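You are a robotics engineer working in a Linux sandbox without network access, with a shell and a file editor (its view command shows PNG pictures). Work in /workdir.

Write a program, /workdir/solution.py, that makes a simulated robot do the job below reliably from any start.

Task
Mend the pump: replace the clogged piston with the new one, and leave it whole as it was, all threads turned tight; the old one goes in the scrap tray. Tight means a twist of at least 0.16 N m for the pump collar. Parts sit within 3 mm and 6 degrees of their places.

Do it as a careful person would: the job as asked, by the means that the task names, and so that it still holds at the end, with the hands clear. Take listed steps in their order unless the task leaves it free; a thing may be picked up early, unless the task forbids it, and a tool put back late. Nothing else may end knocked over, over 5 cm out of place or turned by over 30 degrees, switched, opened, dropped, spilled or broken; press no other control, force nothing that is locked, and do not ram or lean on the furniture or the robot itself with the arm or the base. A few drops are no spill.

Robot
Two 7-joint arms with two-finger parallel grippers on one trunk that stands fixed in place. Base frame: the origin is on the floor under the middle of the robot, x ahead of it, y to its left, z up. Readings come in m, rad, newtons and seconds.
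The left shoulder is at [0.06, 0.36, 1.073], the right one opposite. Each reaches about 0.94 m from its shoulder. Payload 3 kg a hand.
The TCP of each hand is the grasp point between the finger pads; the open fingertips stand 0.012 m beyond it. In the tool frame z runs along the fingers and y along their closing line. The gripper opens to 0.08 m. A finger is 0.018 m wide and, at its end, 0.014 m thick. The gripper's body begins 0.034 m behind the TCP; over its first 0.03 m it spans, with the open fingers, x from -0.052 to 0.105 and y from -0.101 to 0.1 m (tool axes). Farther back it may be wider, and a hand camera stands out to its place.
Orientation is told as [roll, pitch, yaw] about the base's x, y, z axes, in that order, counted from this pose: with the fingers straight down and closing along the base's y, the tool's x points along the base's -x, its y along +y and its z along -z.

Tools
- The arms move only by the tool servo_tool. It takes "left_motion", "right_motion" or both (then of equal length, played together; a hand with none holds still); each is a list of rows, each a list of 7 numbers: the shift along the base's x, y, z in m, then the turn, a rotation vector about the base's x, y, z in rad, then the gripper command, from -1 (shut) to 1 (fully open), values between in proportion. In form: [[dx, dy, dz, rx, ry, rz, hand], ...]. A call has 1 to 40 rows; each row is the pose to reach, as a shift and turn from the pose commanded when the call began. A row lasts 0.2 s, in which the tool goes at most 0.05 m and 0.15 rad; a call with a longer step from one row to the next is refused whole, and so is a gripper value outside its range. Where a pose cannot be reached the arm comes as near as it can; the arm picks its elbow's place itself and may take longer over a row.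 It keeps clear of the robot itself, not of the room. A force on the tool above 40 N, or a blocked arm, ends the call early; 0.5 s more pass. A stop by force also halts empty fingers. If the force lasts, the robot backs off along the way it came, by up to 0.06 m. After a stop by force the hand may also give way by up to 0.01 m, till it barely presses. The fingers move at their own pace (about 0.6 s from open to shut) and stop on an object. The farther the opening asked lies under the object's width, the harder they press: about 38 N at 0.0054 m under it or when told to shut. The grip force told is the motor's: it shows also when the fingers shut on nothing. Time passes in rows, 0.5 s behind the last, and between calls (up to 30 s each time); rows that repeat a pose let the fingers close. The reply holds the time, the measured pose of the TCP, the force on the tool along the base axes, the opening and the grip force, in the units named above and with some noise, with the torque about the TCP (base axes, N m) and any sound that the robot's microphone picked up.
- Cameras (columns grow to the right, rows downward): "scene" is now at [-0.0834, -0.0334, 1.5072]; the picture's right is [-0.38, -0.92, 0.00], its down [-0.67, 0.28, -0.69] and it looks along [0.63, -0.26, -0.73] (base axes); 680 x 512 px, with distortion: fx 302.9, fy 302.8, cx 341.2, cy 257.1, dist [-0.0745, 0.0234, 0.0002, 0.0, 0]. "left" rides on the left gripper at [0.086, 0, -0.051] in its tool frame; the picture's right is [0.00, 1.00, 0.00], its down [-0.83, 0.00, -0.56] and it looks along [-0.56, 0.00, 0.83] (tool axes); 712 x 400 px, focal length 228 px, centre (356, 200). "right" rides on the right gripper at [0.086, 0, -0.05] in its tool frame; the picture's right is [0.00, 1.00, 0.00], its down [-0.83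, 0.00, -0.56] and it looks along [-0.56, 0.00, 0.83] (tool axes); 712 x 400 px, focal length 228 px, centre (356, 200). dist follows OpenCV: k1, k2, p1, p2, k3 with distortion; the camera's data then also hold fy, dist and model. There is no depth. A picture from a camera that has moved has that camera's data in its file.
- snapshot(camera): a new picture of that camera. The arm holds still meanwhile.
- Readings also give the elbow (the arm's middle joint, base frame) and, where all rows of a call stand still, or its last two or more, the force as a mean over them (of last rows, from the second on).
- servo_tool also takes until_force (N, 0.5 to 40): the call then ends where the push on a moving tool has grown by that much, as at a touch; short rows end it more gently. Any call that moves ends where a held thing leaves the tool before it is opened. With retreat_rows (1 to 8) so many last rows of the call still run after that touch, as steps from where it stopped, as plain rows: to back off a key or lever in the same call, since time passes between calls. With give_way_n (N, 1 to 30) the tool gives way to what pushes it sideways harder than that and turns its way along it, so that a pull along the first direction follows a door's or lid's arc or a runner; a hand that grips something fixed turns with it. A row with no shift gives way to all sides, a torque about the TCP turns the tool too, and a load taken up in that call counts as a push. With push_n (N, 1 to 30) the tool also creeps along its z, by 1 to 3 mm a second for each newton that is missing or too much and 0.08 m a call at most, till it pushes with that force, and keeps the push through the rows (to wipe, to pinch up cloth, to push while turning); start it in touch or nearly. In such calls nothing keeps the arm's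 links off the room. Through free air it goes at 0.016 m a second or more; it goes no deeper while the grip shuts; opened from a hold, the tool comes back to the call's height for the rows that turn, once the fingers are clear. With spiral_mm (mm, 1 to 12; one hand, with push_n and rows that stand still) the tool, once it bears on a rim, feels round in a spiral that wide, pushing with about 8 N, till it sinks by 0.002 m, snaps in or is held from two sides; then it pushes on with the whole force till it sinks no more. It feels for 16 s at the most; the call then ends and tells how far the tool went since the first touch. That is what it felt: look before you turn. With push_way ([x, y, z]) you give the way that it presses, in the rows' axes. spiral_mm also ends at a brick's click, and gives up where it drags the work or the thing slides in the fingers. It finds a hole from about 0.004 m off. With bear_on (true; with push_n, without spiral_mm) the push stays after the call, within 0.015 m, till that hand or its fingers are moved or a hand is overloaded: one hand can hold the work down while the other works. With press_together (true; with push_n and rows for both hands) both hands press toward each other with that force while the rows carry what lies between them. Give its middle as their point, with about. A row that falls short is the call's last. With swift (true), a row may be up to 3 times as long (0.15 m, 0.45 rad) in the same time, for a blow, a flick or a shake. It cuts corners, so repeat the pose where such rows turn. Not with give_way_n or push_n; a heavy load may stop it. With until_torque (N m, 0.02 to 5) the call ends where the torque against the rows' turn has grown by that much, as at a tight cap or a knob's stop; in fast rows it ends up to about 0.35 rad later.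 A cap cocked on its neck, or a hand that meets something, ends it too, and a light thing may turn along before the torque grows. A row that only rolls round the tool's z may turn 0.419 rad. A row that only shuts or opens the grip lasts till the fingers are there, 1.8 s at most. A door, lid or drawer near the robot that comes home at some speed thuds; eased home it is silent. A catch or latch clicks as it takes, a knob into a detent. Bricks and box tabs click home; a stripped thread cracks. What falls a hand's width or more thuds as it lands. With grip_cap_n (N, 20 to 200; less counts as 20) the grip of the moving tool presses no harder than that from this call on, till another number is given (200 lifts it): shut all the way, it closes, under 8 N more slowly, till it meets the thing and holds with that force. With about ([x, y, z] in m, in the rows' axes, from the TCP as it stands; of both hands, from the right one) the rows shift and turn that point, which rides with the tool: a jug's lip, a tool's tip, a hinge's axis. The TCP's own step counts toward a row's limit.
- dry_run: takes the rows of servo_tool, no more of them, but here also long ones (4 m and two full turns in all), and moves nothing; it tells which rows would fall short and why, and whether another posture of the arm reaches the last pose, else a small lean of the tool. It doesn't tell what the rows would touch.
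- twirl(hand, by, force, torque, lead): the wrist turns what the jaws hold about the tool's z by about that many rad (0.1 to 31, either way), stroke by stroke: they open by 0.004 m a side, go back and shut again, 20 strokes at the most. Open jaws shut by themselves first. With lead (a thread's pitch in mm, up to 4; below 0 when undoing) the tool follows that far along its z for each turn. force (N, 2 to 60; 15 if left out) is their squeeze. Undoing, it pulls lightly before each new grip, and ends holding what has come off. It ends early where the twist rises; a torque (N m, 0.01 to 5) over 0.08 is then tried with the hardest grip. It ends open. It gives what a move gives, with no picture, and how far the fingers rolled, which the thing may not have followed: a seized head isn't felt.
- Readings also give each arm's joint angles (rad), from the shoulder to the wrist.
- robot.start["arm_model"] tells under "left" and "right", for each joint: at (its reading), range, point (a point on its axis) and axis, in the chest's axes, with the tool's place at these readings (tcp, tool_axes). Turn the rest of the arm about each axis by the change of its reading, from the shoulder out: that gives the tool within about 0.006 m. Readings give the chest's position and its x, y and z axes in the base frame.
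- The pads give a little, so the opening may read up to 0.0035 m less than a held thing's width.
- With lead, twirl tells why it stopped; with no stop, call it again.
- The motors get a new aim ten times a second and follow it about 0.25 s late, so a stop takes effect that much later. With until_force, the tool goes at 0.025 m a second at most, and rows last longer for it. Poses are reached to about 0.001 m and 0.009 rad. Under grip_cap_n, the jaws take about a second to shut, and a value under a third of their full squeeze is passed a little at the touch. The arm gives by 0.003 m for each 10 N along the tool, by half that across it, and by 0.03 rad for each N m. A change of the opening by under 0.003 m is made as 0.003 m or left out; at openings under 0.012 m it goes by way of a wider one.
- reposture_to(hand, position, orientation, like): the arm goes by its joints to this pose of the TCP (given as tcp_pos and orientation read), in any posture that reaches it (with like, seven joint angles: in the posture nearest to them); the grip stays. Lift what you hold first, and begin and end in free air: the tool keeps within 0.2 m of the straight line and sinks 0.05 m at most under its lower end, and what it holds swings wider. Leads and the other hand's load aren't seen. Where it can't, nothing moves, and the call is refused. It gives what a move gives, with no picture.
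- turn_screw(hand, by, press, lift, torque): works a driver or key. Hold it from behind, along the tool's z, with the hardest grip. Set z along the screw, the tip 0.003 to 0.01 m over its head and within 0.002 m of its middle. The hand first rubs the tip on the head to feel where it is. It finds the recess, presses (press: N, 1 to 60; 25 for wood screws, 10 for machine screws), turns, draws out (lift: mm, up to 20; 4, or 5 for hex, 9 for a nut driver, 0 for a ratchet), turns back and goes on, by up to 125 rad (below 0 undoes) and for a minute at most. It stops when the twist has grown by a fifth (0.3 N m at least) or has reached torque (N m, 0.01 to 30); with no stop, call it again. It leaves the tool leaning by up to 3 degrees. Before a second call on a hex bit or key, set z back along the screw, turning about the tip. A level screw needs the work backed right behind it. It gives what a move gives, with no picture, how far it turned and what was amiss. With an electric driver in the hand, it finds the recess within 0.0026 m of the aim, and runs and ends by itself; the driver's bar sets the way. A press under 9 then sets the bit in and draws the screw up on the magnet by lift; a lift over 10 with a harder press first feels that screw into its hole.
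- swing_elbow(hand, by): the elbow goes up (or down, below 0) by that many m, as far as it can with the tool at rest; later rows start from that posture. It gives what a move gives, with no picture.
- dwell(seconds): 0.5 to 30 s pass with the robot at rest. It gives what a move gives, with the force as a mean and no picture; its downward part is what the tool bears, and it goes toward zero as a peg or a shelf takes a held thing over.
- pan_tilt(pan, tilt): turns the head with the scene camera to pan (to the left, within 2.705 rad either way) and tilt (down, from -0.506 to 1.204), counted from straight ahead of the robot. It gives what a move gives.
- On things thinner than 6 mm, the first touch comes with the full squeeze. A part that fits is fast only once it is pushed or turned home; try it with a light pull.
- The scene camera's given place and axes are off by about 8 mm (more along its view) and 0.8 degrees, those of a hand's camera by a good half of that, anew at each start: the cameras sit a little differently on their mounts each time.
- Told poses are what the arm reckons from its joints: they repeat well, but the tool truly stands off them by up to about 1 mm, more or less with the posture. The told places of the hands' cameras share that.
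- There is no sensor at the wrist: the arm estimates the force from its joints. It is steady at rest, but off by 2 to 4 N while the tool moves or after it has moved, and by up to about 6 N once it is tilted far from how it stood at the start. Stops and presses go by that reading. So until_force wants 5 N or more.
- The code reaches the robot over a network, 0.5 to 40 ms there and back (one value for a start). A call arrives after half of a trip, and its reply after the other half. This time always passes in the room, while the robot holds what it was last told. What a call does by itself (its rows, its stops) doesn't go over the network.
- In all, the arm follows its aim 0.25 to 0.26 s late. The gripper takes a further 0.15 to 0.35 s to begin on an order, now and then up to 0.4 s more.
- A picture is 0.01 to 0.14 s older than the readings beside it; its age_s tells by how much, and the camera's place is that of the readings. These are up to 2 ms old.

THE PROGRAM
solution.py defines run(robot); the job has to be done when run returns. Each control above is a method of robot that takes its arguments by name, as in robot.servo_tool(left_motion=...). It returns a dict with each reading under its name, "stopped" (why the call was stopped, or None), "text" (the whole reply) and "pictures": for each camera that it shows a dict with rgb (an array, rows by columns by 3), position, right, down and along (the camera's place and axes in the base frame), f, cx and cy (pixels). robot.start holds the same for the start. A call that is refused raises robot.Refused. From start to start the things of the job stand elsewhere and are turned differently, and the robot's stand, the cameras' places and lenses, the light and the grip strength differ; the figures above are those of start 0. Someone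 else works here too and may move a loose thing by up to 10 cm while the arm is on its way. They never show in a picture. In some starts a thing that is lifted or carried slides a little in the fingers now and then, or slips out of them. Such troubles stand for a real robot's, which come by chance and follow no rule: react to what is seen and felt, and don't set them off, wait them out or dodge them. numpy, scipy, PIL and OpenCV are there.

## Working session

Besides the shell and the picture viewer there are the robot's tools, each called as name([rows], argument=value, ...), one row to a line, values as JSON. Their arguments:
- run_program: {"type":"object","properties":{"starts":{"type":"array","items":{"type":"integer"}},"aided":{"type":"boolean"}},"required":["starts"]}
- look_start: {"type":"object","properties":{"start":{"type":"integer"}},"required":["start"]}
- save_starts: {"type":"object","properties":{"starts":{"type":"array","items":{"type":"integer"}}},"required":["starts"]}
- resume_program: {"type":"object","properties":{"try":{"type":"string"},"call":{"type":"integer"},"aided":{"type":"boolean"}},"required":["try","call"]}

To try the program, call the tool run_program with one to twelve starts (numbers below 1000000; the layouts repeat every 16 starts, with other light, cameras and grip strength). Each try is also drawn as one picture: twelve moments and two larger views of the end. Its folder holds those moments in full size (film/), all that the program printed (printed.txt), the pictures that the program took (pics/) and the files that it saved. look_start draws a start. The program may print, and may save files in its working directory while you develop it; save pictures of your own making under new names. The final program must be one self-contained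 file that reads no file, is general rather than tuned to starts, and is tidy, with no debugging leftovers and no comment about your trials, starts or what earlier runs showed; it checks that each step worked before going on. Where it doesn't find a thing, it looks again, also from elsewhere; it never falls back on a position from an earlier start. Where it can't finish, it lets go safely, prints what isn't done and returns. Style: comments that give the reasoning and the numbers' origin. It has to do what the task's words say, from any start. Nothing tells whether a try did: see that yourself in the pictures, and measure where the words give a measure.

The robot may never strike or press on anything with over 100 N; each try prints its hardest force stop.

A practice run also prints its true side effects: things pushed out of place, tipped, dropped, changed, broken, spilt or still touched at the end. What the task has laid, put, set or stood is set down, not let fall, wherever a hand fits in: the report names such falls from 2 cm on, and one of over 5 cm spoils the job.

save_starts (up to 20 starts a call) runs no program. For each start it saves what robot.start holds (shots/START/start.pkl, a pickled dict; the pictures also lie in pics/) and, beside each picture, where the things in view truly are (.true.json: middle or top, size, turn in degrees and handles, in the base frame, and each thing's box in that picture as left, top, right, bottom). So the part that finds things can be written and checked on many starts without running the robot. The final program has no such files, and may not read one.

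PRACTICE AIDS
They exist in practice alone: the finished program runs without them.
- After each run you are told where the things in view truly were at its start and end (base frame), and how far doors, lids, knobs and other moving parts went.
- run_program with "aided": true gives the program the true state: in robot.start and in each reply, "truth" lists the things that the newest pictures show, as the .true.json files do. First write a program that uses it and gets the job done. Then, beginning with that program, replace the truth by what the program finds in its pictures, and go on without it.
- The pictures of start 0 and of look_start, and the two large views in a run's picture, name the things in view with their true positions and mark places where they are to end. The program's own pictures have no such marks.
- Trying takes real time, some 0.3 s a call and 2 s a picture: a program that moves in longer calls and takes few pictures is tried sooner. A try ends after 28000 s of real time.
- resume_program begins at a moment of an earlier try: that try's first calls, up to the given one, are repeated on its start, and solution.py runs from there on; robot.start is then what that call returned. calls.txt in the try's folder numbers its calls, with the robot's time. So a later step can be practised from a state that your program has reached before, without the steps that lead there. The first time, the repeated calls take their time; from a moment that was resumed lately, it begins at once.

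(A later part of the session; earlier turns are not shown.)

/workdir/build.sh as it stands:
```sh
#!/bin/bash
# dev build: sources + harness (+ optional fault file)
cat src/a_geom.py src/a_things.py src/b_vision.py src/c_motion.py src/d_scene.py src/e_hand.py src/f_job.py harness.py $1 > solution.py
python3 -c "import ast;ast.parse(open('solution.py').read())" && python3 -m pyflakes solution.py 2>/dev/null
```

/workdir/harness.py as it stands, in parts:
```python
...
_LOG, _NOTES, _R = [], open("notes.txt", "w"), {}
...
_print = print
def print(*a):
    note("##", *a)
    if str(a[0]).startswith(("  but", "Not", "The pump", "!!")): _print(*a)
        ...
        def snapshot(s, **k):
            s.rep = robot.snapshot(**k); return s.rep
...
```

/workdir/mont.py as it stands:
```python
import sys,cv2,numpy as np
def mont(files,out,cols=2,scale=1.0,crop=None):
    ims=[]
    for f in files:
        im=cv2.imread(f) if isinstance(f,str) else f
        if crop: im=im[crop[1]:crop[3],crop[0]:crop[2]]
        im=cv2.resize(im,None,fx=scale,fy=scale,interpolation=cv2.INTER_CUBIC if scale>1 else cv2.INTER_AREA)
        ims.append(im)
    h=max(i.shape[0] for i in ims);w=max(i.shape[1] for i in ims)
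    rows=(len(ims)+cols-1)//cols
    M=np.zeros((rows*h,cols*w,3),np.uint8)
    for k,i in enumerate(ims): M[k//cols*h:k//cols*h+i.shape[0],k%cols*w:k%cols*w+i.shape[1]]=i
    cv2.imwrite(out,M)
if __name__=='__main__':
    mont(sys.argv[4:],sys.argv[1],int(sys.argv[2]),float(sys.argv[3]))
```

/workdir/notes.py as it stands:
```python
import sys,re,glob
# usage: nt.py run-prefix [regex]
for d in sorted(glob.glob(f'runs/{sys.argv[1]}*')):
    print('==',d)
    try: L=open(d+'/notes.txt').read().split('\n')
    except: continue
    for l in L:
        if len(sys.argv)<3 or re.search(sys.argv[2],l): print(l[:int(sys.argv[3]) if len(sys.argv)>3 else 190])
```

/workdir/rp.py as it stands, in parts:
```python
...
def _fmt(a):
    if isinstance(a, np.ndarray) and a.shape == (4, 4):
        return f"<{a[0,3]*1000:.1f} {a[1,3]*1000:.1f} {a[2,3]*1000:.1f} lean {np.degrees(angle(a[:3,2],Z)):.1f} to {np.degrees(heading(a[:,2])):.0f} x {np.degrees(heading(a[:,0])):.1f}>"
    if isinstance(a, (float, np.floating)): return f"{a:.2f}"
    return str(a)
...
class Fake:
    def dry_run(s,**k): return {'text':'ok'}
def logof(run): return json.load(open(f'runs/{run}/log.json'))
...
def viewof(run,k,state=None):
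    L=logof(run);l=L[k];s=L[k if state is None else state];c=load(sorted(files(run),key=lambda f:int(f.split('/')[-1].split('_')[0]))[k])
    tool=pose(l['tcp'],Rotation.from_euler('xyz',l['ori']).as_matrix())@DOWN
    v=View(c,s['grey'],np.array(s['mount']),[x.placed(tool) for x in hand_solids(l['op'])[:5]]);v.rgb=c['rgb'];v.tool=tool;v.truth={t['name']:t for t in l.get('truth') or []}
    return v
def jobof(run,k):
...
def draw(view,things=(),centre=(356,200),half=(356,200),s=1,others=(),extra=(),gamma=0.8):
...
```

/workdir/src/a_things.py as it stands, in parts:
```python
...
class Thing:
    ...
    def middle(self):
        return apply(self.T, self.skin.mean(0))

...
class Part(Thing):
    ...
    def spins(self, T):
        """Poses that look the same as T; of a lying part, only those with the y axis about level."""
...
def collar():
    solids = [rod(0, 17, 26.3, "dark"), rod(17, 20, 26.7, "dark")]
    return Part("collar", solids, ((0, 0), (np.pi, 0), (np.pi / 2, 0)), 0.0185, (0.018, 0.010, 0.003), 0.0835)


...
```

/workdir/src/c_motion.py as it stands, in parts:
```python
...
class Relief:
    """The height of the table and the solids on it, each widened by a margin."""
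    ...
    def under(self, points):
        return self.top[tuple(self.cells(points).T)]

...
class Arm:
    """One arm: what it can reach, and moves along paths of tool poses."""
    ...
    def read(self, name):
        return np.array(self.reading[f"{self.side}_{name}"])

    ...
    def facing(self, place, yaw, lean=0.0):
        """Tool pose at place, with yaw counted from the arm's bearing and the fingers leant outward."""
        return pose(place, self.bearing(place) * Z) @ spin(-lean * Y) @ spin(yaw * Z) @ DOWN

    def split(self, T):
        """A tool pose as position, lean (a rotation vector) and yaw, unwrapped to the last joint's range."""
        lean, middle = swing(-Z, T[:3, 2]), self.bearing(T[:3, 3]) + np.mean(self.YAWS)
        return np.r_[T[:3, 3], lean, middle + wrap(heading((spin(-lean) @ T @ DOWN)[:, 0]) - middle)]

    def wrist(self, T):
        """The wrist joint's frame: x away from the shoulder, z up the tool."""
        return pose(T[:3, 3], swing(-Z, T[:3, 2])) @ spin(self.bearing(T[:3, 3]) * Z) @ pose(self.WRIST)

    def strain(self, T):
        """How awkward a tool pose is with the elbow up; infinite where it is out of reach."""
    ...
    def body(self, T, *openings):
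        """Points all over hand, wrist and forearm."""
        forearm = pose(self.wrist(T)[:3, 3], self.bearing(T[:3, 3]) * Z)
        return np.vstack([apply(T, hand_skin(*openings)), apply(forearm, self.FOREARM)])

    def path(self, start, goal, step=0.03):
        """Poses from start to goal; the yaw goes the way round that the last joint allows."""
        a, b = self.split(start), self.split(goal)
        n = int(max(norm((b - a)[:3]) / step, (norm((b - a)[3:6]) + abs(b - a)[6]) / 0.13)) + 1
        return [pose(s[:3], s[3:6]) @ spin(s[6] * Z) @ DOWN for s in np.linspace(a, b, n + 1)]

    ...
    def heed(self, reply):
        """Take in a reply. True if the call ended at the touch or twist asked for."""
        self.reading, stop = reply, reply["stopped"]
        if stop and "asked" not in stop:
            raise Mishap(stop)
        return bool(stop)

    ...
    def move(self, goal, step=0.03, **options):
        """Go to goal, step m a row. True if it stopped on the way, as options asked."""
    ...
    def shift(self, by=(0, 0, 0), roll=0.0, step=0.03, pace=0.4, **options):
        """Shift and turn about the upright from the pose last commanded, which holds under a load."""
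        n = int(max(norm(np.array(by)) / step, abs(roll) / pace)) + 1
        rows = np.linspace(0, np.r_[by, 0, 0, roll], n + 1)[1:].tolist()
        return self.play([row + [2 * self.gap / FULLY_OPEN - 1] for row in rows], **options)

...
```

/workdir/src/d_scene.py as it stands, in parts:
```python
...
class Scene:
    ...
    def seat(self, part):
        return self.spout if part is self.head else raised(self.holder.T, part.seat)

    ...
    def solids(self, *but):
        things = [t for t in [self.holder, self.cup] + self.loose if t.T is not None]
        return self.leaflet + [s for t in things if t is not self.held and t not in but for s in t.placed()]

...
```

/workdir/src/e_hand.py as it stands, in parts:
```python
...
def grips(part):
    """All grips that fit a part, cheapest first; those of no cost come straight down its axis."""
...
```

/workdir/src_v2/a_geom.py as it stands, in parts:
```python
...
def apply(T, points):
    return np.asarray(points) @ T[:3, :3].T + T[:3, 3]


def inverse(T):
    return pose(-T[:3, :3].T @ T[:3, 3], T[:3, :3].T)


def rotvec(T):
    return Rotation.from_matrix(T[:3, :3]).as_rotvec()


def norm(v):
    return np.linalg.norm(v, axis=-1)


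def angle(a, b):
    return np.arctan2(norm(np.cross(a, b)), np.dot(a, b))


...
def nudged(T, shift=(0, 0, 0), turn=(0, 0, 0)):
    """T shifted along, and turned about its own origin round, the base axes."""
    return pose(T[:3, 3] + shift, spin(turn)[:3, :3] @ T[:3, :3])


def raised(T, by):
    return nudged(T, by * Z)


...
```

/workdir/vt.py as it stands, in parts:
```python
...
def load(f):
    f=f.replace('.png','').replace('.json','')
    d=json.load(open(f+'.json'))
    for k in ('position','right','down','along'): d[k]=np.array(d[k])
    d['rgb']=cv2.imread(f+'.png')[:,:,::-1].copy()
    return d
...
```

```bash
cd /workdir && python3 notes.py 019_start17 'lowered col|held col|check col|check new|find |stops|but' 175 | sed -n 4,40p; python3 notes.py 019_ 'lowered col' 70 | awk '/==/{printf "\n%s ",$2} !/==/{gsub(/\[/," ");gsub(/\]/," "); printf "(%s %s %s) ",$5,$6,$7}'; echo; python3 notes.py 019_ 'palm' | tr '\n' ' ' | sed 's/== runs\/019_//g'
```

```text
  62.0 p9  find scrap tray 0.82 <488.0 -10.5 739.9 lean 0.1 to -166 x 0.5>
  62.0 p9  find new piston 0.90 <670.3 -96.8 740.0 lean 0.3 to 80 x -50.8>
  97.5 p13 check collar 0.88 <749.4 -9.0 823.4 lean 1.4 to 44 x 0.3> moved [0.1  0.22 0.31]
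 157.7 p14 held collar 0.70 1.21 free 0.94 [-1.74 -0.16 -0.87] [-0.34  0.93  0.01]
 164.0 p14 lowered collar [ 0.54  0.6  -0.27] [ 0.9 -0.3 -0.5]
 167.1 p15 check collar 0.81 <545.1 -119.8 739.1 lean 0.1 to 44 x 75.0> moved [ 0.07  0.49 -0.86]
 201.5 p21 check new piston 0.84 <671.5 -95.6 739.7 lean 0.1 to 38 x 38.7> moved [ 1.17  1.18 -0.31]
 224.0 p23 check new piston 0.71 <749.3 -9.4 797.7 lean 4.3 to -137 x 45.3> moved [-0.19 -0.11 -0.28]
 229.3 p24 check collar 0.79 <544.9 -119.7 739.0 lean 0.1 to 24 x 74.9> moved [-0.15  0.18 -0.08]
 241.1 p25 held collar 0.84 0.25 free 0.84 [-0.25  0.33 -0.61] [-0.29  1.16 -0.03]
 246.7 p25 lowered collar [-4.04 -4.42 34.08] [1.6 0.9 1.6]
 250.6 p26 held collar 0.80 0.03 free 0.81 [-0.25  0.16 -0.37] [-0.33  1.08 -0.03]
 256.3 p26 lowered collar [-4.03 -3.69 34.21] [2.  0.4 1.1]
 260.1 p27 held collar 0.84 0.22 free 0.84 [-0.36  0.28 -0.46] [-0.33  0.89  0.01]
 265.4 p27 lowered collar [-4.15 -4.24 38.63] [2.1 0.8 1.4]
 269.1 p28 held collar 0.85 -4.60 free 0.86 [-0.32  0.1   4.29] [-0.23  1.08  0.03]
 272.7 p29 held collar 0.82 0.08 free 0.83 [-0.36  0.23 -0.45] [-0.23  1.17  0.  ]
 278.4 p29 lowered collar [-4.61 -4.04 34.01] [ 0.2 -0.3  1. ]
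 282.3 p30 held collar 0.83 -0.14 free 0.85 [-0.2   0.23 -0.32] [-0.19  1.18  0.03]
 288.0 p30 lowered collar [-3.75 -4.81 33.77] [2.6 0.7 2. ]
 291.9 p31 held collar 0.86 -2.48 free 0.87 [0.1  0.06 1.61] [-0.23  1.8  -0.02]
 297.6 p31 lowered collar [-3.5  -3.78 33.8 ] [0.2 1.6 0.6]
 301.5 p32 held collar 0.83 -0.05 free 0.85 [ 0.05  0.24 -0.85] [-0.25  1.84 -0.02]
 308.8 p32 lowered collar [-2.36 -2.58 22.74] [0.4 1.4 2.1]
 309.5 p32 ##   but: the collar does not go down into its place
 322.4 p33 check collar 0.84 <634.8 -124.8 739.0 lean 0.1 to 35 x 45.0> moved [-0.22  0.05 -1.02]
 342.5 p37 check new piston 0.69 <749.2 -9.4 797.8 lean 4.8 to -139 x 45.2> moved [-0.05  0.    0.11]
 342.5 p37 check collar 0.97 <634.6 -125.5 738.5 lean 0.1 to 28 x 45.0> moved [-0.22 -0.68 -0.48]
 353.1 p38 check collar 0.11 <631.4 -128.3 738.4 lean 0.1 to 30 x 45.0> moved [-3.17 -2.78 -0.04]
 353.1 p38 ##   but: the collar is no longer where it was
 374.5 p42 check new piston 0.86 <749.1 -9.3 797.7 lean 5.1 to -143 x 45.1> moved [-0.06  0.05 -0.05]
 374.5 p42 check collar 0.06 <748.8 -9.7 819.5 lean 1.6 to -92 x 0.1> moved [ -0.64  -0.4  -11.42]
 374.5 p42 find collar 0.86 <563.2 -158.6 759.7 lean 180.0 to -116 x 106.5>
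 392.4 p45 check collar 0.85 <563.2 -156.3 759.3 lean 179.9 to -172 x 106.4> moved [-0.03  2.27 -0.35]
 392.4 p45 stops [inf inf inf inf inf inf inf inf inf inf inf inf inf inf inf inf inf inf inf inf inf inf inf inf inf inf inf] [0.16  inf  inf  inf  inf  inf  inf  inf  inf 0.

runs/019_start17 (0.54 0.6 -0.27) (-4.04 -4.42 34.08) (-4.03 -3.69 34.21) (-4.15 -4.24 38.63) (-4.61 -4.04 34.01) (-3.75 -4.81 33.77) (-3.5 -3.78 33.8) (-2.36 -2.58 22.74) 
runs/019_start19 (-0.33 0.37 17.34) (-0.01 -0.12 0.14) (-0.32 0.78 23.) (0.3 0.84 23.15) (0.96 0.82 23.1) (0.7 0.67 7.27) (-0.05 -0.51 40.56) (0.22 0.1 23.54) (-0.56 0.46 22.86) (0.69 -0.82 0.51) 
runs/019_start20 (0.1 0.07 -0.3) (-0.48 0.12 0.25) 
runs/019_start22 (-0.64 -0.33 -0.73) (1.43 0.05 22.87) (0.76 0.8 43.76) (1.3 0.01 22.93) (1.07 0.23 52.14) (1.19 -0.31 22.65) (1.29 0.05 22.89) (1.27 0.57 22.75) (0.83 1.25 22.39) (-0.34 0.6 0.64) 
runs/019_start23 (0.42 -0.1 -0.06) (-0.01 -0.31 0.45) 
runs/019_start25 (0.86 0.52 0.45) 
runs/019_start27 (0.24 0.43 -0.18) (0.05 0.53 22.97) (0.58 -0.02 0.35) 
runs/019_start29 (-0.2 0.23 -0.2) (-0.76 0.1 0.62) 
runs/019_start30 (-0.37 -0.12 0.87) (-0.14 0.07 0.49) 
runs/019_start31 (0.18 1.24 -0.16) (0.76 0.93 23.13) (0.07 0.85 22.7) (0.34 0.41 22.94) (0.38 0.01 0.38) 
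start17   61.0 p9  palm -0.69 start19   56.9 p9  palm -1.01 start20   57.4 p9  palm -1.52 start22   57.5 p9  palm -1.48 start23   59.9 p9  palm -1.08 start25   58.3 p9  palm -1.77 start27   59.0 p9  palm -2.18 start29   58.7 p9  palm -1.63 start30   58.0 p9  palm -2.38 start31   58.5 p9  palm -2.12 
```

```bash
cd /workdir && python3 notes.py 019_start23 'held col|lowered col|check new' 120 | tail -7; python3 notes.py 019_start22 'check new|find new' 150;python3 notes.py 019_start31 'check new|find new|check col' 150 | tail -12; grep -n snapshot runs/019_start23/calls.txt | sed -n 24,28p
cat > t18.py <<'E'
exec(open('rp.py').read())
ims=[]
for run,k in (('019_start17',23),('019_start22',23),('019_start31',23),('019_start23',23)):
    j=jobof(run,k);s=j.scene;v=viewof(run,k);s.new.T=s.seat(s.new)
    ims.append(draw(v,(),s.foot+.115*Z,(60,70),3))
    ims.append(draw(v,[s.new],s.foot+.115*Z,(60,70),3,others=s.solids(s.new)))
mont(ims,'v/a.png',4)
E
python3 t18.py
```

```text
== runs/019_start23
 160.0 p14 held collar 0.74 0.48 free 0.75 [-0.49  0.43 -0.37] [-0.    0.22  0.  ]
 166.1 p14 lowered collar [ 0.42 -0.1  -0.06] [-0.5 -1.7  2.6]
 204.0 p21 check new piston 0.77 <771.6 -289.6 739.3 lean 0.1 to 157 x 0.9> moved [-0.41  0.2  -0.31]
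 225.9 p23 check new piston 0.90 <700.4 -209.5 797.1 lean 1.1 to -140 x 30.2> moved [-0.03 -0.03 -0.53]
 241.4 p25 held collar 0.79 0.49 free 0.76 [-0.29  0.32 -0.81] [0.07 0.91 0.01]
 250.8 p25 lowered collar [-0.01 -0.31  0.45] [-0.2 -0.3  1.5]
== runs/019_start22
  58.4 p9  find new piston 0.85 <916.4 -452.0 740.0 lean 0.1 to 170 x -16.2>
 199.8 p21 check new piston 0.87 <917.8 -451.3 740.1 lean 0.1 to -92 x 164.0> moved [1.39 0.69 0.06]
 223.3 p23 check new piston 0.00 <771.1 -219.4 798.1 lean 0.0 to 0 x 104.7> moved [0. 0. 0.]
 248.6 p27 check new piston 0.79 <771.1 -219.3 797.9 lean 1.1 to 35 x -45.3> moved [ 0.03  0.05 -0.17]
 248.6 p27 find new piston 0.79 <771.1 -219.3 797.9 lean 1.1 to 35 x -45.3>
 263.9 p30 check new piston 0.78 <771.1 -219.5 798.6 lean 0.6 to 27 x -45.3> moved [ 0.   -0.22  0.74]
 379.8 p43 check new piston 0.77 <771.1 -219.5 798.5 lean 1.3 to 38 x -45.3> moved [ 0.01  0.04 -0.13]
 279.5 p30 check collar 0.95 <693.5 -185.5 738.8 lean 0.1 to 12 x 45.0> moved [ 1.07 -0.19 -0.37]
 279.5 p30 check new piston 0.94 <701.6 -60.4 797.8 lean 0.7 to 85 x 0.0> moved [-0.06  0.13 -0.08]
 279.5 p30 find new piston 0.94 <701.6 -60.4 797.8 lean 0.7 to 85 x 0.0>
 294.9 p33 check new piston 0.91 <701.6 -60.2 798.1 lean 0.5 to 102 x 0.0> moved [0.07 0.16 0.36]
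 300.1 p34 check collar 0.02 <695.4 -184.4 738.8 lean 0.1 to 14 x 45.0> moved [1.91 1.11 0.01]
 321.4 p38 check new piston 0.89 <701.6 -60.2 798.2 lean 0.4 to 90 x 0.0> moved [-0.03  0.06  0.05]
 321.4 p38 check collar 0.08 <702.1 -61.6 814.8 lean 5.1 to -52 x 0.1> moved [  0.47  -1.11 -16.02]
 335.8 p39 check collar 0.85 <758.1 -206.1 739.4 lean 0.0 to 60 x 28.1> moved [-1.07 -0.11 -0.41]
 393.2 p44 check collar 0.82 <701.3 -60.8 832.3 lean 0.7 to 7 x 45.0> moved [-0.31 -0.31 -0.08]
 396.8 p45 check collar 0.83 <701.1 -60.8 832.7 lean 1.5 to 53 x 45.1> moved [-0.18  0.07  0.4 ]
 461.1 p46 check collar 0.84 <701.7 -60.6 823.1 lean 0.7 to 81 x 0.0> moved [ 0.08 -0.11 -0.26]
 533.0 p55 check collar 0.88 <702.0 -60.3 823.1 lean 1.0 to -45 x -0.0> moved [ 0.24  0.33 -0.03]
160:160 226.0 s snapshot
166:166 230.6 s snapshot
175:175 241.4 s snapshot
182:182 253.7 s snapshot
186:186 257.3 s snapshot
```

View /workdir/v/a.png

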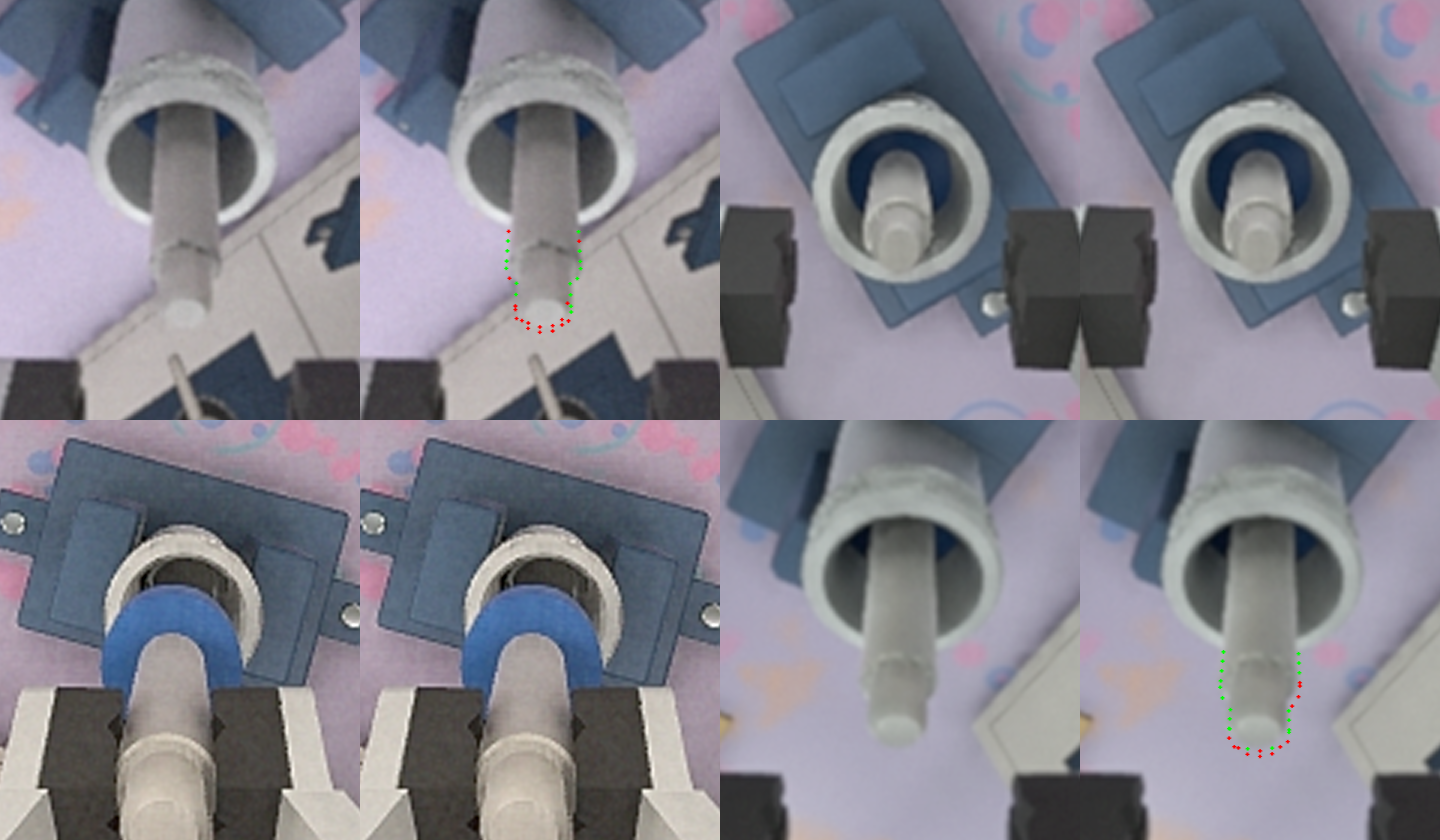

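```bash
cd /workdir && cat > x_scan.py <<'E'

def run(robot):
    robot.start = robot.dwell(seconds=0.5)
    arm = Arm(robot, "right"); arm.gap = 0
    _R["job"] = type("J", (), {"arm": arm})
    goal = raised(arm.tool, -0.0755)
    _print("tool", goal[:3, 3], goal[:3, 0])
    def at(x, y, z): return nudged(goal, 0.001 * (x * goal[:3, 0] + y * goal[:3, 1]) * (1, 1, 0) + 0.001 * z * Z)
    arm.move(at(0, 0, 40), 0.01); arm.move(at(0, 0, 26), 0.003, until_force=5)
    def shoulder(x, y):
        arm.move(at(x, y, 26.5)); s = arm.move(at(x, y, 18), 0.003, until_force=5); z = 1000 * (arm.tool - goal)[2, 3]
        arm.move(at(x, y, 26.5), 0.01); return f"{z:.0f}"
    R = np.arange(-2, 2.1, 0.5)
    _print("shoulder x", [shoulder(x, 0) for x in R])
    _print("shoulder y", [shoulder(0, y) for y in R])
    _print("shoulder x", [shoulder(x, 0) for x in R[::-1]][::-1])
    arm.move(at(0, 0, 26.5)); _print(arm.move(at(0, 0, 12), 0.003, until_force=5))
    def rim(x, y):
        arm.move(at(x, y, 11)); s = arm.move(at(x, y, 3), 0.002, until_force=5); z = 1000 * (arm.tool - goal)[2, 3]
        arm.move(at(x, y, 11), 0.01); return f"{z:.0f}"
    _print("rim y", [rim(0, y) for y in R])
    _print("rim x", [rim(x, 0) for x in (0, .5, -.5, 1, -1, 1.5, -1.5, 2, -2)])
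    robot.snapshot(camera="right")
E
./build.sh x_scan.py >/dev/null
```

```text
(no output)
```

resume_program(try="019_start23", call=175, aided=true)

```text
start 23: the program ran to its end; ended at 394 s after 139 calls; force stops 0; side effects: wj collar is still touched; picture: runs/020_start23/film.png
truly, at the start (base frame, m): new piston middle [0.771, -0.29, 0.782], turned 175.0 degrees; pump collar middle [0.7, -0.21, 0.834], turned 0.0 degrees; pump head middle [0.7, -0.23, 0.884], turned 0.0 degrees; clogged piston middle [0.7, -0.21, 0.84], turned 0.0 degrees; scrap top [0.44, -0.21, 0.744], turned 0.0 degrees; leaflet middle [0.6, -0.017, 0.873], turned 1.0 degrees; scrap tray middle [0.44, -0.21, 0.755], turned 0.0 degrees; leaflet middle [0.655, 0.201, 0.873], turned -180.0 degrees; splash guard middle [0.36, 0.343, 0.793], turned -180.0 degrees; splash guard middle [0.36, 0.378, 0.793], turned -180.0 degrees; splash guard middle [0.36, 0.412, 0.793], turned -180.0 degrees
truly, at the end (base frame, m): new piston middle [0.702, -0.21, 0.841], turned -156.0 degrees; pump collar middle [0.703, -0.209, 0.853], turned -145.0 degrees; pump head middle [0.569, -0.335, 0.752], turned -61.0 degrees; clogged piston middle [0.439, -0.211, 0.786], turned 15.0 degrees; scrap top [0.44, -0.21, 0.744], turned 0.0 degrees; leaflet middle [0.6, -0.017, 0.873], turned 1.0 degrees; scrap tray middle [0.44, -0.21, 0.755], turned 0.0 degrees; splash guard middle [0.36, 0.447, 0.793], turned -180.0 degrees; splash guard middle [0.36, 0.412, 0.793], turned -180.0 degrees; leaflet middle [0.655, 0.201, 0.873], turned -180.0 degrees; splash guard middle [0.36, 0.378, 0.793], turned -180.0 degrees; splash guard middle [0.36, 0.343, 0.793], turned -180.0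 degrees; large mixing cup middle [1.1, -0.01, 0.794], turned -96.0 degrees
tool [ 0.7  -0.21  0.85] [-0.87 -0.5   0.  ]
shoulder x ['23', '23', '23', '23', '18', '18', '19', '18', '23']
shoulder y ['23', '23', '23', '18', '18', '18', '23', '18', '23']
shoulder x ['24', '23', '18', '18', '18', '19', '18', '23', '23']
False
rim y ['8', '8', '8', '8', '3', '4', '2', '3', '3']
rim x ['3', '3', '4', '2', '6', '8', '6', '9', '7']
```

```bash
cd /workdir && cat > t19.py <<'E'
exec(open('rp.py').read())
ims=[]
run='019_start17';L=logof(run);print([(t['name'],t['centre'],t.get('tilt')) for t in L[-1]['truth'] if 'collar' in t['name']])
j=jobof(run,-1);s=j.scene
for k in (39,40,41,42,43,44,45):
    ims.append(draw(viewof(run,k),(),s.collar.middle(),(35,35) if k<43 else (70,70),5 if k<43 else 2.5))
ims.append(draw(viewof(run,33),(),np.array([.6348,-.1248,.75]),(70,70),2.5))
mont(ims,'v/a.png',4)
j=jobof('019_start25',-1);s=j.scene;h=j.hand;arm=j.arm;part=s.new
print(_fmt(inverse(s.holder.T)@part.T),inverse(s.holder.T)@s.leaflet[0].T@np.r_[0,-.155,.1,1],np.degrees(angle(s.leaflet[0].T[:3,1],Z)))
tight=Relief(s.foot,s.solids(part),.004);rows=[]
for g in h.grips[part]:
    for T in part.spins(part.T):
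        tool=T@g.T
        if tool[2,2]<-.1 and arm.strain(tool)<np.inf:
            b=arm.body(tool,g.width,round(g.width+.02,3));c=b[:,2]-tight.under(b);i=c.argmin();rows.append((c[i]*1000,g.cost,*arm.split(tool)[3:],*(1000*apply(inverse(tool),b[i])),*(1000*apply(inverse(s.holder.T),b[i]))))
rows=np.array(rows);print(len(rows));print(rows[np.argsort(-rows[:,0])[:6]])
E
python3 t19.py
```

```text
[('pump collar', [0.564, -0.157, 0.75], 0)]
<159.2 47.5 0.2 lean 0.1 to -119 x -131.0> [-0.01  0.09  0.    1.  ] 31.082960385847166
0Traceback (most recent call last):
  File "/workdir/t19.py", line 17, in <module>
    rows=np.array(rows);print(len(rows));print(rows[np.argsort(-rows[:,0])[:6]])
                                                                ~~~~^^^^^
IndexError: too many indices for array: array is 1-dimensional, but 2 were indexed
```

View /workdir/v/a.png

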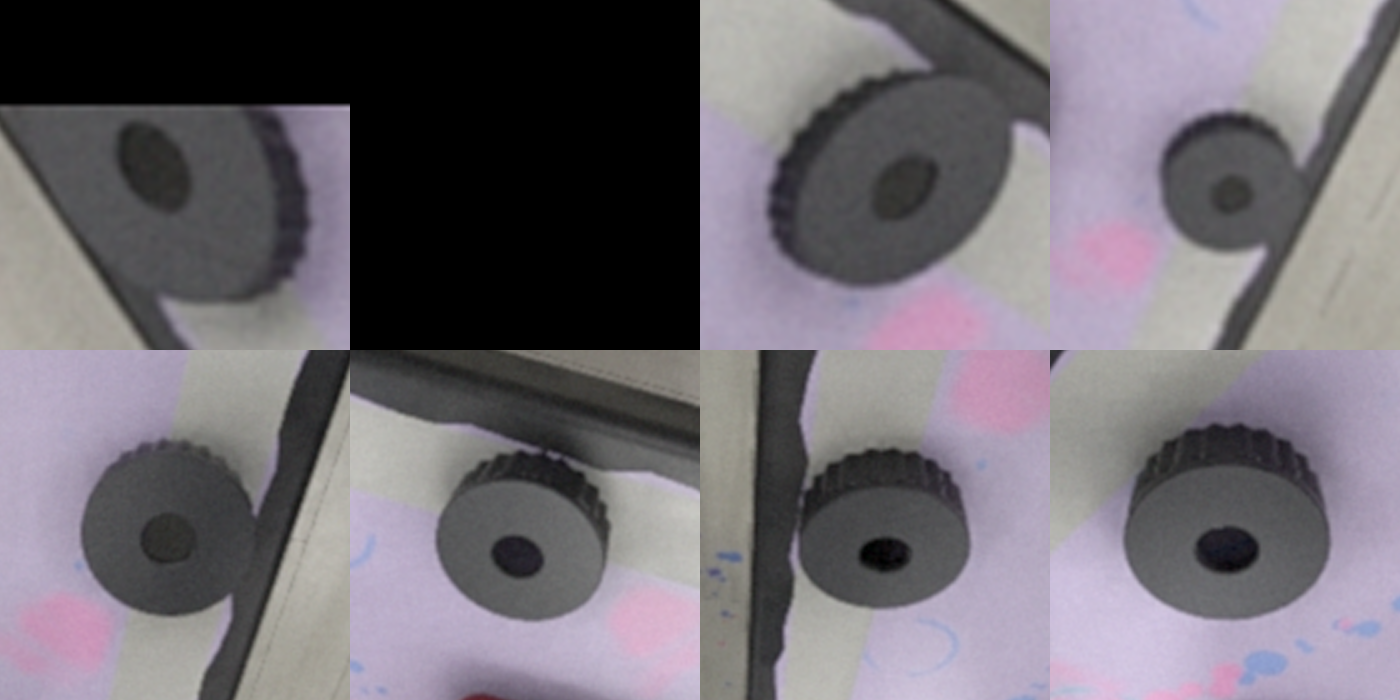

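```bash
cd /workdir && cat > x_reach.py <<'E'

import re
def run(robot):
    for side in ("right", "left"):
        arm = Arm(robot, side)
        _R["job"] = type("J", (), {"arm": arm})
        for place in ((0.859, 0.037, 0.80), (0.88, 0.045, 0.80)):
            out = []
            for lean in (0.3, 0.45, 0.6, 0.75, 0.9, 1.05):
                T = arm.facing(np.array(place), 0, lean)
                start = arm.tool
                text = robot.dry_run(**{f"{side}_motion": arm.rows(start, arm.path(start, T)[::-3][::-1])})["text"]
                m = re.findall(r"short by ([\d.]+) m and ([\d.]+)", text)
                out.append(f"{lean}: {norm(arm.wrist(T)[:3,3]-arm.shoulder):.3f} {m[-1] if m else 'ok'}")
            _print(side, place, out)
            _print(text[:400])
E
./build.sh x_reach.py >/dev/null
python3 - <<'E'
import json,glob,numpy as np
for n in range(16):
    f=glob.glob(f'shots/{n}/pics/*scene*.true.json')+glob.glob(f'shots/{n}/*scene*.true.json')
    fs=glob.glob(f'shots/{n}/**/*.true.json',recursive=True);P={}
    for f in fs:
        d=json.load(open(f));d=d if isinstance(d,list) else d.get('things',d)
        for t in d: P[t['name']]=t.get('centre') or t.get('top')
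    p=P.get('new piston')
    if p: print(n,p,P.get('pump collar'),'R %.3f L %.3f'%(np.hypot(p[0]-.06,p[1]+.36),np.hypot(p[0]-.06,p[1]-.36)))
E
```

```text
0 [0.851, -0.356, 0.782] [0.75, -0.21, 0.834] R 0.791 L 1.067
1 [0.671, -0.097, 0.782] [0.75, -0.01, 0.834] R 0.665 L 0.763
2 [0.891, -0.462, 0.782] [0.7, -0.29, 0.834] R 0.837 L 1.169
3 [0.855, -0.22, 0.782] [0.7, -0.11, 0.834] R 0.807 L 0.984
4 [0.827, 0.01, 0.782] [0.7, -0.01, 0.834] R 0.852 L 0.843
5 [0.673, -0.159, 0.782] [0.7, -0.06, 0.834] R 0.645 L 0.803
6 [0.917, -0.451, 0.782] [0.771, -0.219, 0.834] R 0.862 L 1.180
7 [0.771, -0.29, 0.782] [0.7, -0.21, 0.834] R 0.714 L 0.963
8 [0.764, -0.144, 0.782] [0.7, -0.06, 0.834] R 0.736 L 0.866
9 [0.859, 0.037, 0.782] [0.7, -0.01, 0.834] R 0.892 L 0.862
10 [0.791, -0.565, 0.782] [0.7, -0.29, 0.834] R 0.759 L 1.179
11 [0.824, -0.252, 0.782] [0.7, -0.16, 0.834] R 0.772 L 0.979
12 [0.81, -0.057, 0.782] [0.7, -0.01, 0.834] R 0.809 L 0.858
13 [0.795, -0.023, 0.756] [0.7, -0.01, 0.834] R 0.809 L 0.829
14 [0.71, -0.215, 0.782] [0.7, -0.11, 0.834] R 0.666 L 0.868
15 [0.841, -0.011, 0.782] [0.7, -0.06, 0.834] R 0.855 L 0.865
```

run_program(starts=[25], aided=true)

```text
start 25: the program ran to its end; ended at 1 s after 24 calls; force stops 0; side effects: none; picture: runs/021_start25/film.png
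truly, at the start (base frame, m): new piston middle [0.859, 0.037, 0.782], turned -146.0 degrees; pump collar middle [0.7, -0.01, 0.834], turned 0.0 degrees; pump head middle [0.7, -0.03, 0.884], turned 0.0 degrees; clogged piston middle [0.7, -0.01, 0.84], turned 0.0 degrees; scrap top [0.44, -0.01, 0.744], turned 0.0 degrees; leaflet middle [0.684, 0.18, 0.873], turned 1.0 degrees; leaflet middle [0.655, 0.401, 0.873], turned 180.0 degrees; scrap tray middle [0.44, -0.01, 0.755], turned 0.0 degrees
truly, at the end (base frame, m): new piston middle [0.859, 0.037, 0.782], turned -146.0 degrees; pump collar middle [0.7, -0.01, 0.834], turned 0.0 degrees; pump head middle [0.7, -0.03, 0.884], turned 0.0 degrees; clogged piston middle [0.7, -0.01, 0.84], turned 0.0 degrees; scrap top [0.44, -0.01, 0.744], turned 0.0 degrees; leaflet middle [0.684, 0.18, 0.873], turned 1.0 degrees; leaflet middle [0.655, 0.401, 0.873], turned 180.0 degrees; scrap tray middle [0.44, -0.01, 0.755], turned 0.0 degrees
right (0.859, 0.037, 0.8) ["0.3: 0.754 ('0.047', '0.052')", "0.45: 0.734 ('0.019', '0.017')", '0.6: 0.719 ok', '0.75: 0.710 ok', '0.9: 0.708 ok', '1.05: 0.713 ok']
every row is in reach
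right (0.88, 0.045, 0.8) ["0.3: 0.776 ('0.077', '0.087')", "0.45: 0.756 ('0.049', '0.052')", "0.6: 0.741 ('0.028', '0.035')", "0.75: 0.732 ('0.015', '0.017')", "0.9: 0.730 ('0.011', '0.017')", "1.05: 0.734 ('0.015', '0.035')"]
right hand would fall short: row 7 (row 7: the arm is stretched; short by 0.015 m and 0.035 rad; no clear posture reaches the last pose from here)
left (0.859, 0.037, 0.8) ["0.3: 0.724 ('0.006', '0.0')", '0.45: 0.704 ok', '0.6: 0.689 ok', '0.75: 0.681 ok', '0.9: 0.679 ok', '1.05: 0.684 ok']
every row is in reach
left (0.88, 0.045, 0.8) ["0.3: 0.740 ('0.027', '0.035')", '0.45: 0.720 ok', '0.6: 0.705 ok', '0.75: 0.697 ok', '0.9: 0.695 ok', '1.05: 0.700 ok']
every row is in reach
```

```bash
cd /workdir && cat > x_servo.py <<'E'

def run(robot):
    robot.start = robot.dwell(seconds=0.5)
    arm = Arm(robot, "right"); arm.gap = 0
    _R["job"] = type("J", (), {"arm": arm})
    goal = arm.tool
    def err(tag, T): _print(tag, 1000 * (arm.tool - T)[:3, 3], 1000 * rotvec(arm.tool @ inverse(T)))
    cmd = goal
    for d in ((0, 0, 40), (0, 0, -10), (0, 0, -10), (1, 0, 0), (1, 0, 0), (-1, 0, 0), (-1, 0, 0), (0, 1, 0), (0, -2, 0), (0, 1, 0), (0, 0, -4), (0, 0, 4)):
        d = np.array(d) / 1000; cmd = nudged(cmd, d); arm.shift(d, step=0.002); err(f"shift {1000*d}", cmd)
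    arm.heed(robot.dwell(seconds=2)); err("dwell", cmd)
    for z in (40, 30, 20, 10, 0):
        T = raised(goal, z / 1000); arm.move(T, 0.002, until_force=5); err(f"guarded move {z}", T)
    T = nudged(goal, (-0.1, -0.05, 0.05), 1.0 * Z); arm.move(T); err("far", T)
    T = raised(goal, 0.05); arm.move(T); err("back", T)
    arm.heed(robot.dwell(seconds=1)); err("dwell", T)
    T = raised(goal, 0.0); arm.move(T); err("down", T)
    arm.heed(robot.dwell(seconds=1)); err("dwell", T)
    T = raised(goal, -0.03); arm.move(T, 0.002, until_force=5); err("guarded", T)
    T = raised(goal, -0.09); _print(arm.move(T, 0.002, until_force=5)); err("touch", T)
    arm.heed(robot.dwell(seconds=1)); err("dwell", T)
E
./build.sh x_servo.py >/dev/null
```

```text
(no output)
```

resume_program(try="019_start23", call=175, aided=true)

```text
start 23: the program ran to its end; ended at 288 s after 27 calls; force stops 0; side effects: wj collar is still touched; picture: runs/022_start23/film.png
truly, at the start (base frame, m): new piston middle [0.771, -0.29, 0.782], turned 175.0 degrees; pump collar middle [0.7, -0.21, 0.834], turned 0.0 degrees; pump head middle [0.7, -0.23, 0.884], turned 0.0 degrees; clogged piston middle [0.7, -0.21, 0.84], turned 0.0 degrees; scrap top [0.44, -0.21, 0.744], turned 0.0 degrees; leaflet middle [0.6, -0.017, 0.873], turned 1.0 degrees; scrap tray middle [0.44, -0.21, 0.755], turned 0.0 degrees; leaflet middle [0.655, 0.201, 0.873], turned -180.0 degrees; splash guard middle [0.36, 0.343, 0.793], turned -180.0 degrees; splash guard middle [0.36, 0.378, 0.793], turned -180.0 degrees; splash guard middle [0.36, 0.412, 0.793], turned -180.0 degrees
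truly, at the end (base frame, m): new piston middle [0.7, -0.211, 0.84], turned -156.0 degrees; pump collar middle [0.701, -0.21, 0.866], turned -150.0 degrees; pump head middle [0.569, -0.335, 0.752], turned -61.0 degrees; clogged piston middle [0.439, -0.211, 0.786], turned 15.0 degrees; scrap top [0.44, -0.21, 0.744], turned 0.0 degrees; leaflet middle [0.6, -0.017, 0.873], turned 1.0 degrees; scrap tray middle [0.44, -0.21, 0.755], turned 0.0 degrees; splash guard middle [0.36, 0.447, 0.793], turned -180.0 degrees; splash guard middle [0.36, 0.412, 0.793], turned -180.0 degrees; leaflet middle [0.655, 0.201, 0.873], turned -180.0 degrees; splash guard middle [0.36, 0.378, 0.793], turned -180.0 degrees; splash guard middle [0.36, 0.343, 0.793], turned -180.0 degrees
shift [ 0.  0. 40.] [-0.4 -0.1  0.6] [0. 0. 0.]
shift [  0.   0. -10.] [-0.4  0.  -0.1] [0. 0. 0.]
shift [  0.   0. -10.] [-0.3  0.3  0.7] [0. 0. 0.]
shift [1. 0. 0.] [-0.6 -0.2  0.4] [ 2.6   1.5  -1.01]
shift [1. 0. 0.] [-0.6 -0.5  0.2] [ 0.87  0.5  -1.  ]
shift [-1.  0.  0.] [-0.4 -0.1  0.3] [0.36 1.37 1.  ]
shift [-1.  0.  0.] [-0.6  0.2  0.3] [-0.5   0.87 -1.  ]
shift [0. 1. 0.] [-0.3  0.5  0.3] [-1.    1.73 -0.  ]
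shift [ 0. -2.  0.] [-0.5  0.1  0.8] [ 0.87  0.5  -2.  ]
shift [0. 1. 0.] [-0.2  0.2  0.6] [ 0.36  1.37 -0.  ]
shift [ 0.  0. -4.] [-0.1  0.2  0.6] [ 0.36  1.37 -0.  ]
shift [0. 0. 4.] [0.1 0.1 1. ] [ 0.36  1.37 -0.  ]
dwell [0.  0.1 0.7] [ 0.36  1.37 -0.  ]
guarded move 40 [ 0.2  0.  -0.6] [ 0.37  1.37 -2.  ]
guarded move 30 [0.1 0.1 0.3] [0. 0. 0.]
guarded move 20 [-0.2 -0.7  0.1] [0. 0. 0.]
guarded move 10 [-0.1  0.   0. ] [0. 0. 0.]
guarded move 0 [-0.3  0.4 -0.3] [0. 0. 0.]
far [-0.2 -0.4  0.1] [6.04 0.74 6.  ]
back [0.2 0.8 0.6] [2.96 2.87 1.99]
dwell [0.1 0.6 0.5] [2.96 2.87 1.99]
down [ 0.2 -0.4 -0.5] [-2.1  -2.36 -7.99]
dwell [ 0.2 -0.4 -0.2] [-0.37 -1.37 -7.  ]
guarded [ 0.  -0.3 -0.2] [-0.36 -1.37  0.  ]
True
touch [ 0.7  0.2 38. ] [-0.36 -1.37  0.  ]
dwell [ 0.7  0.2 38. ] [-0.36 -1.37  0.  ]
```

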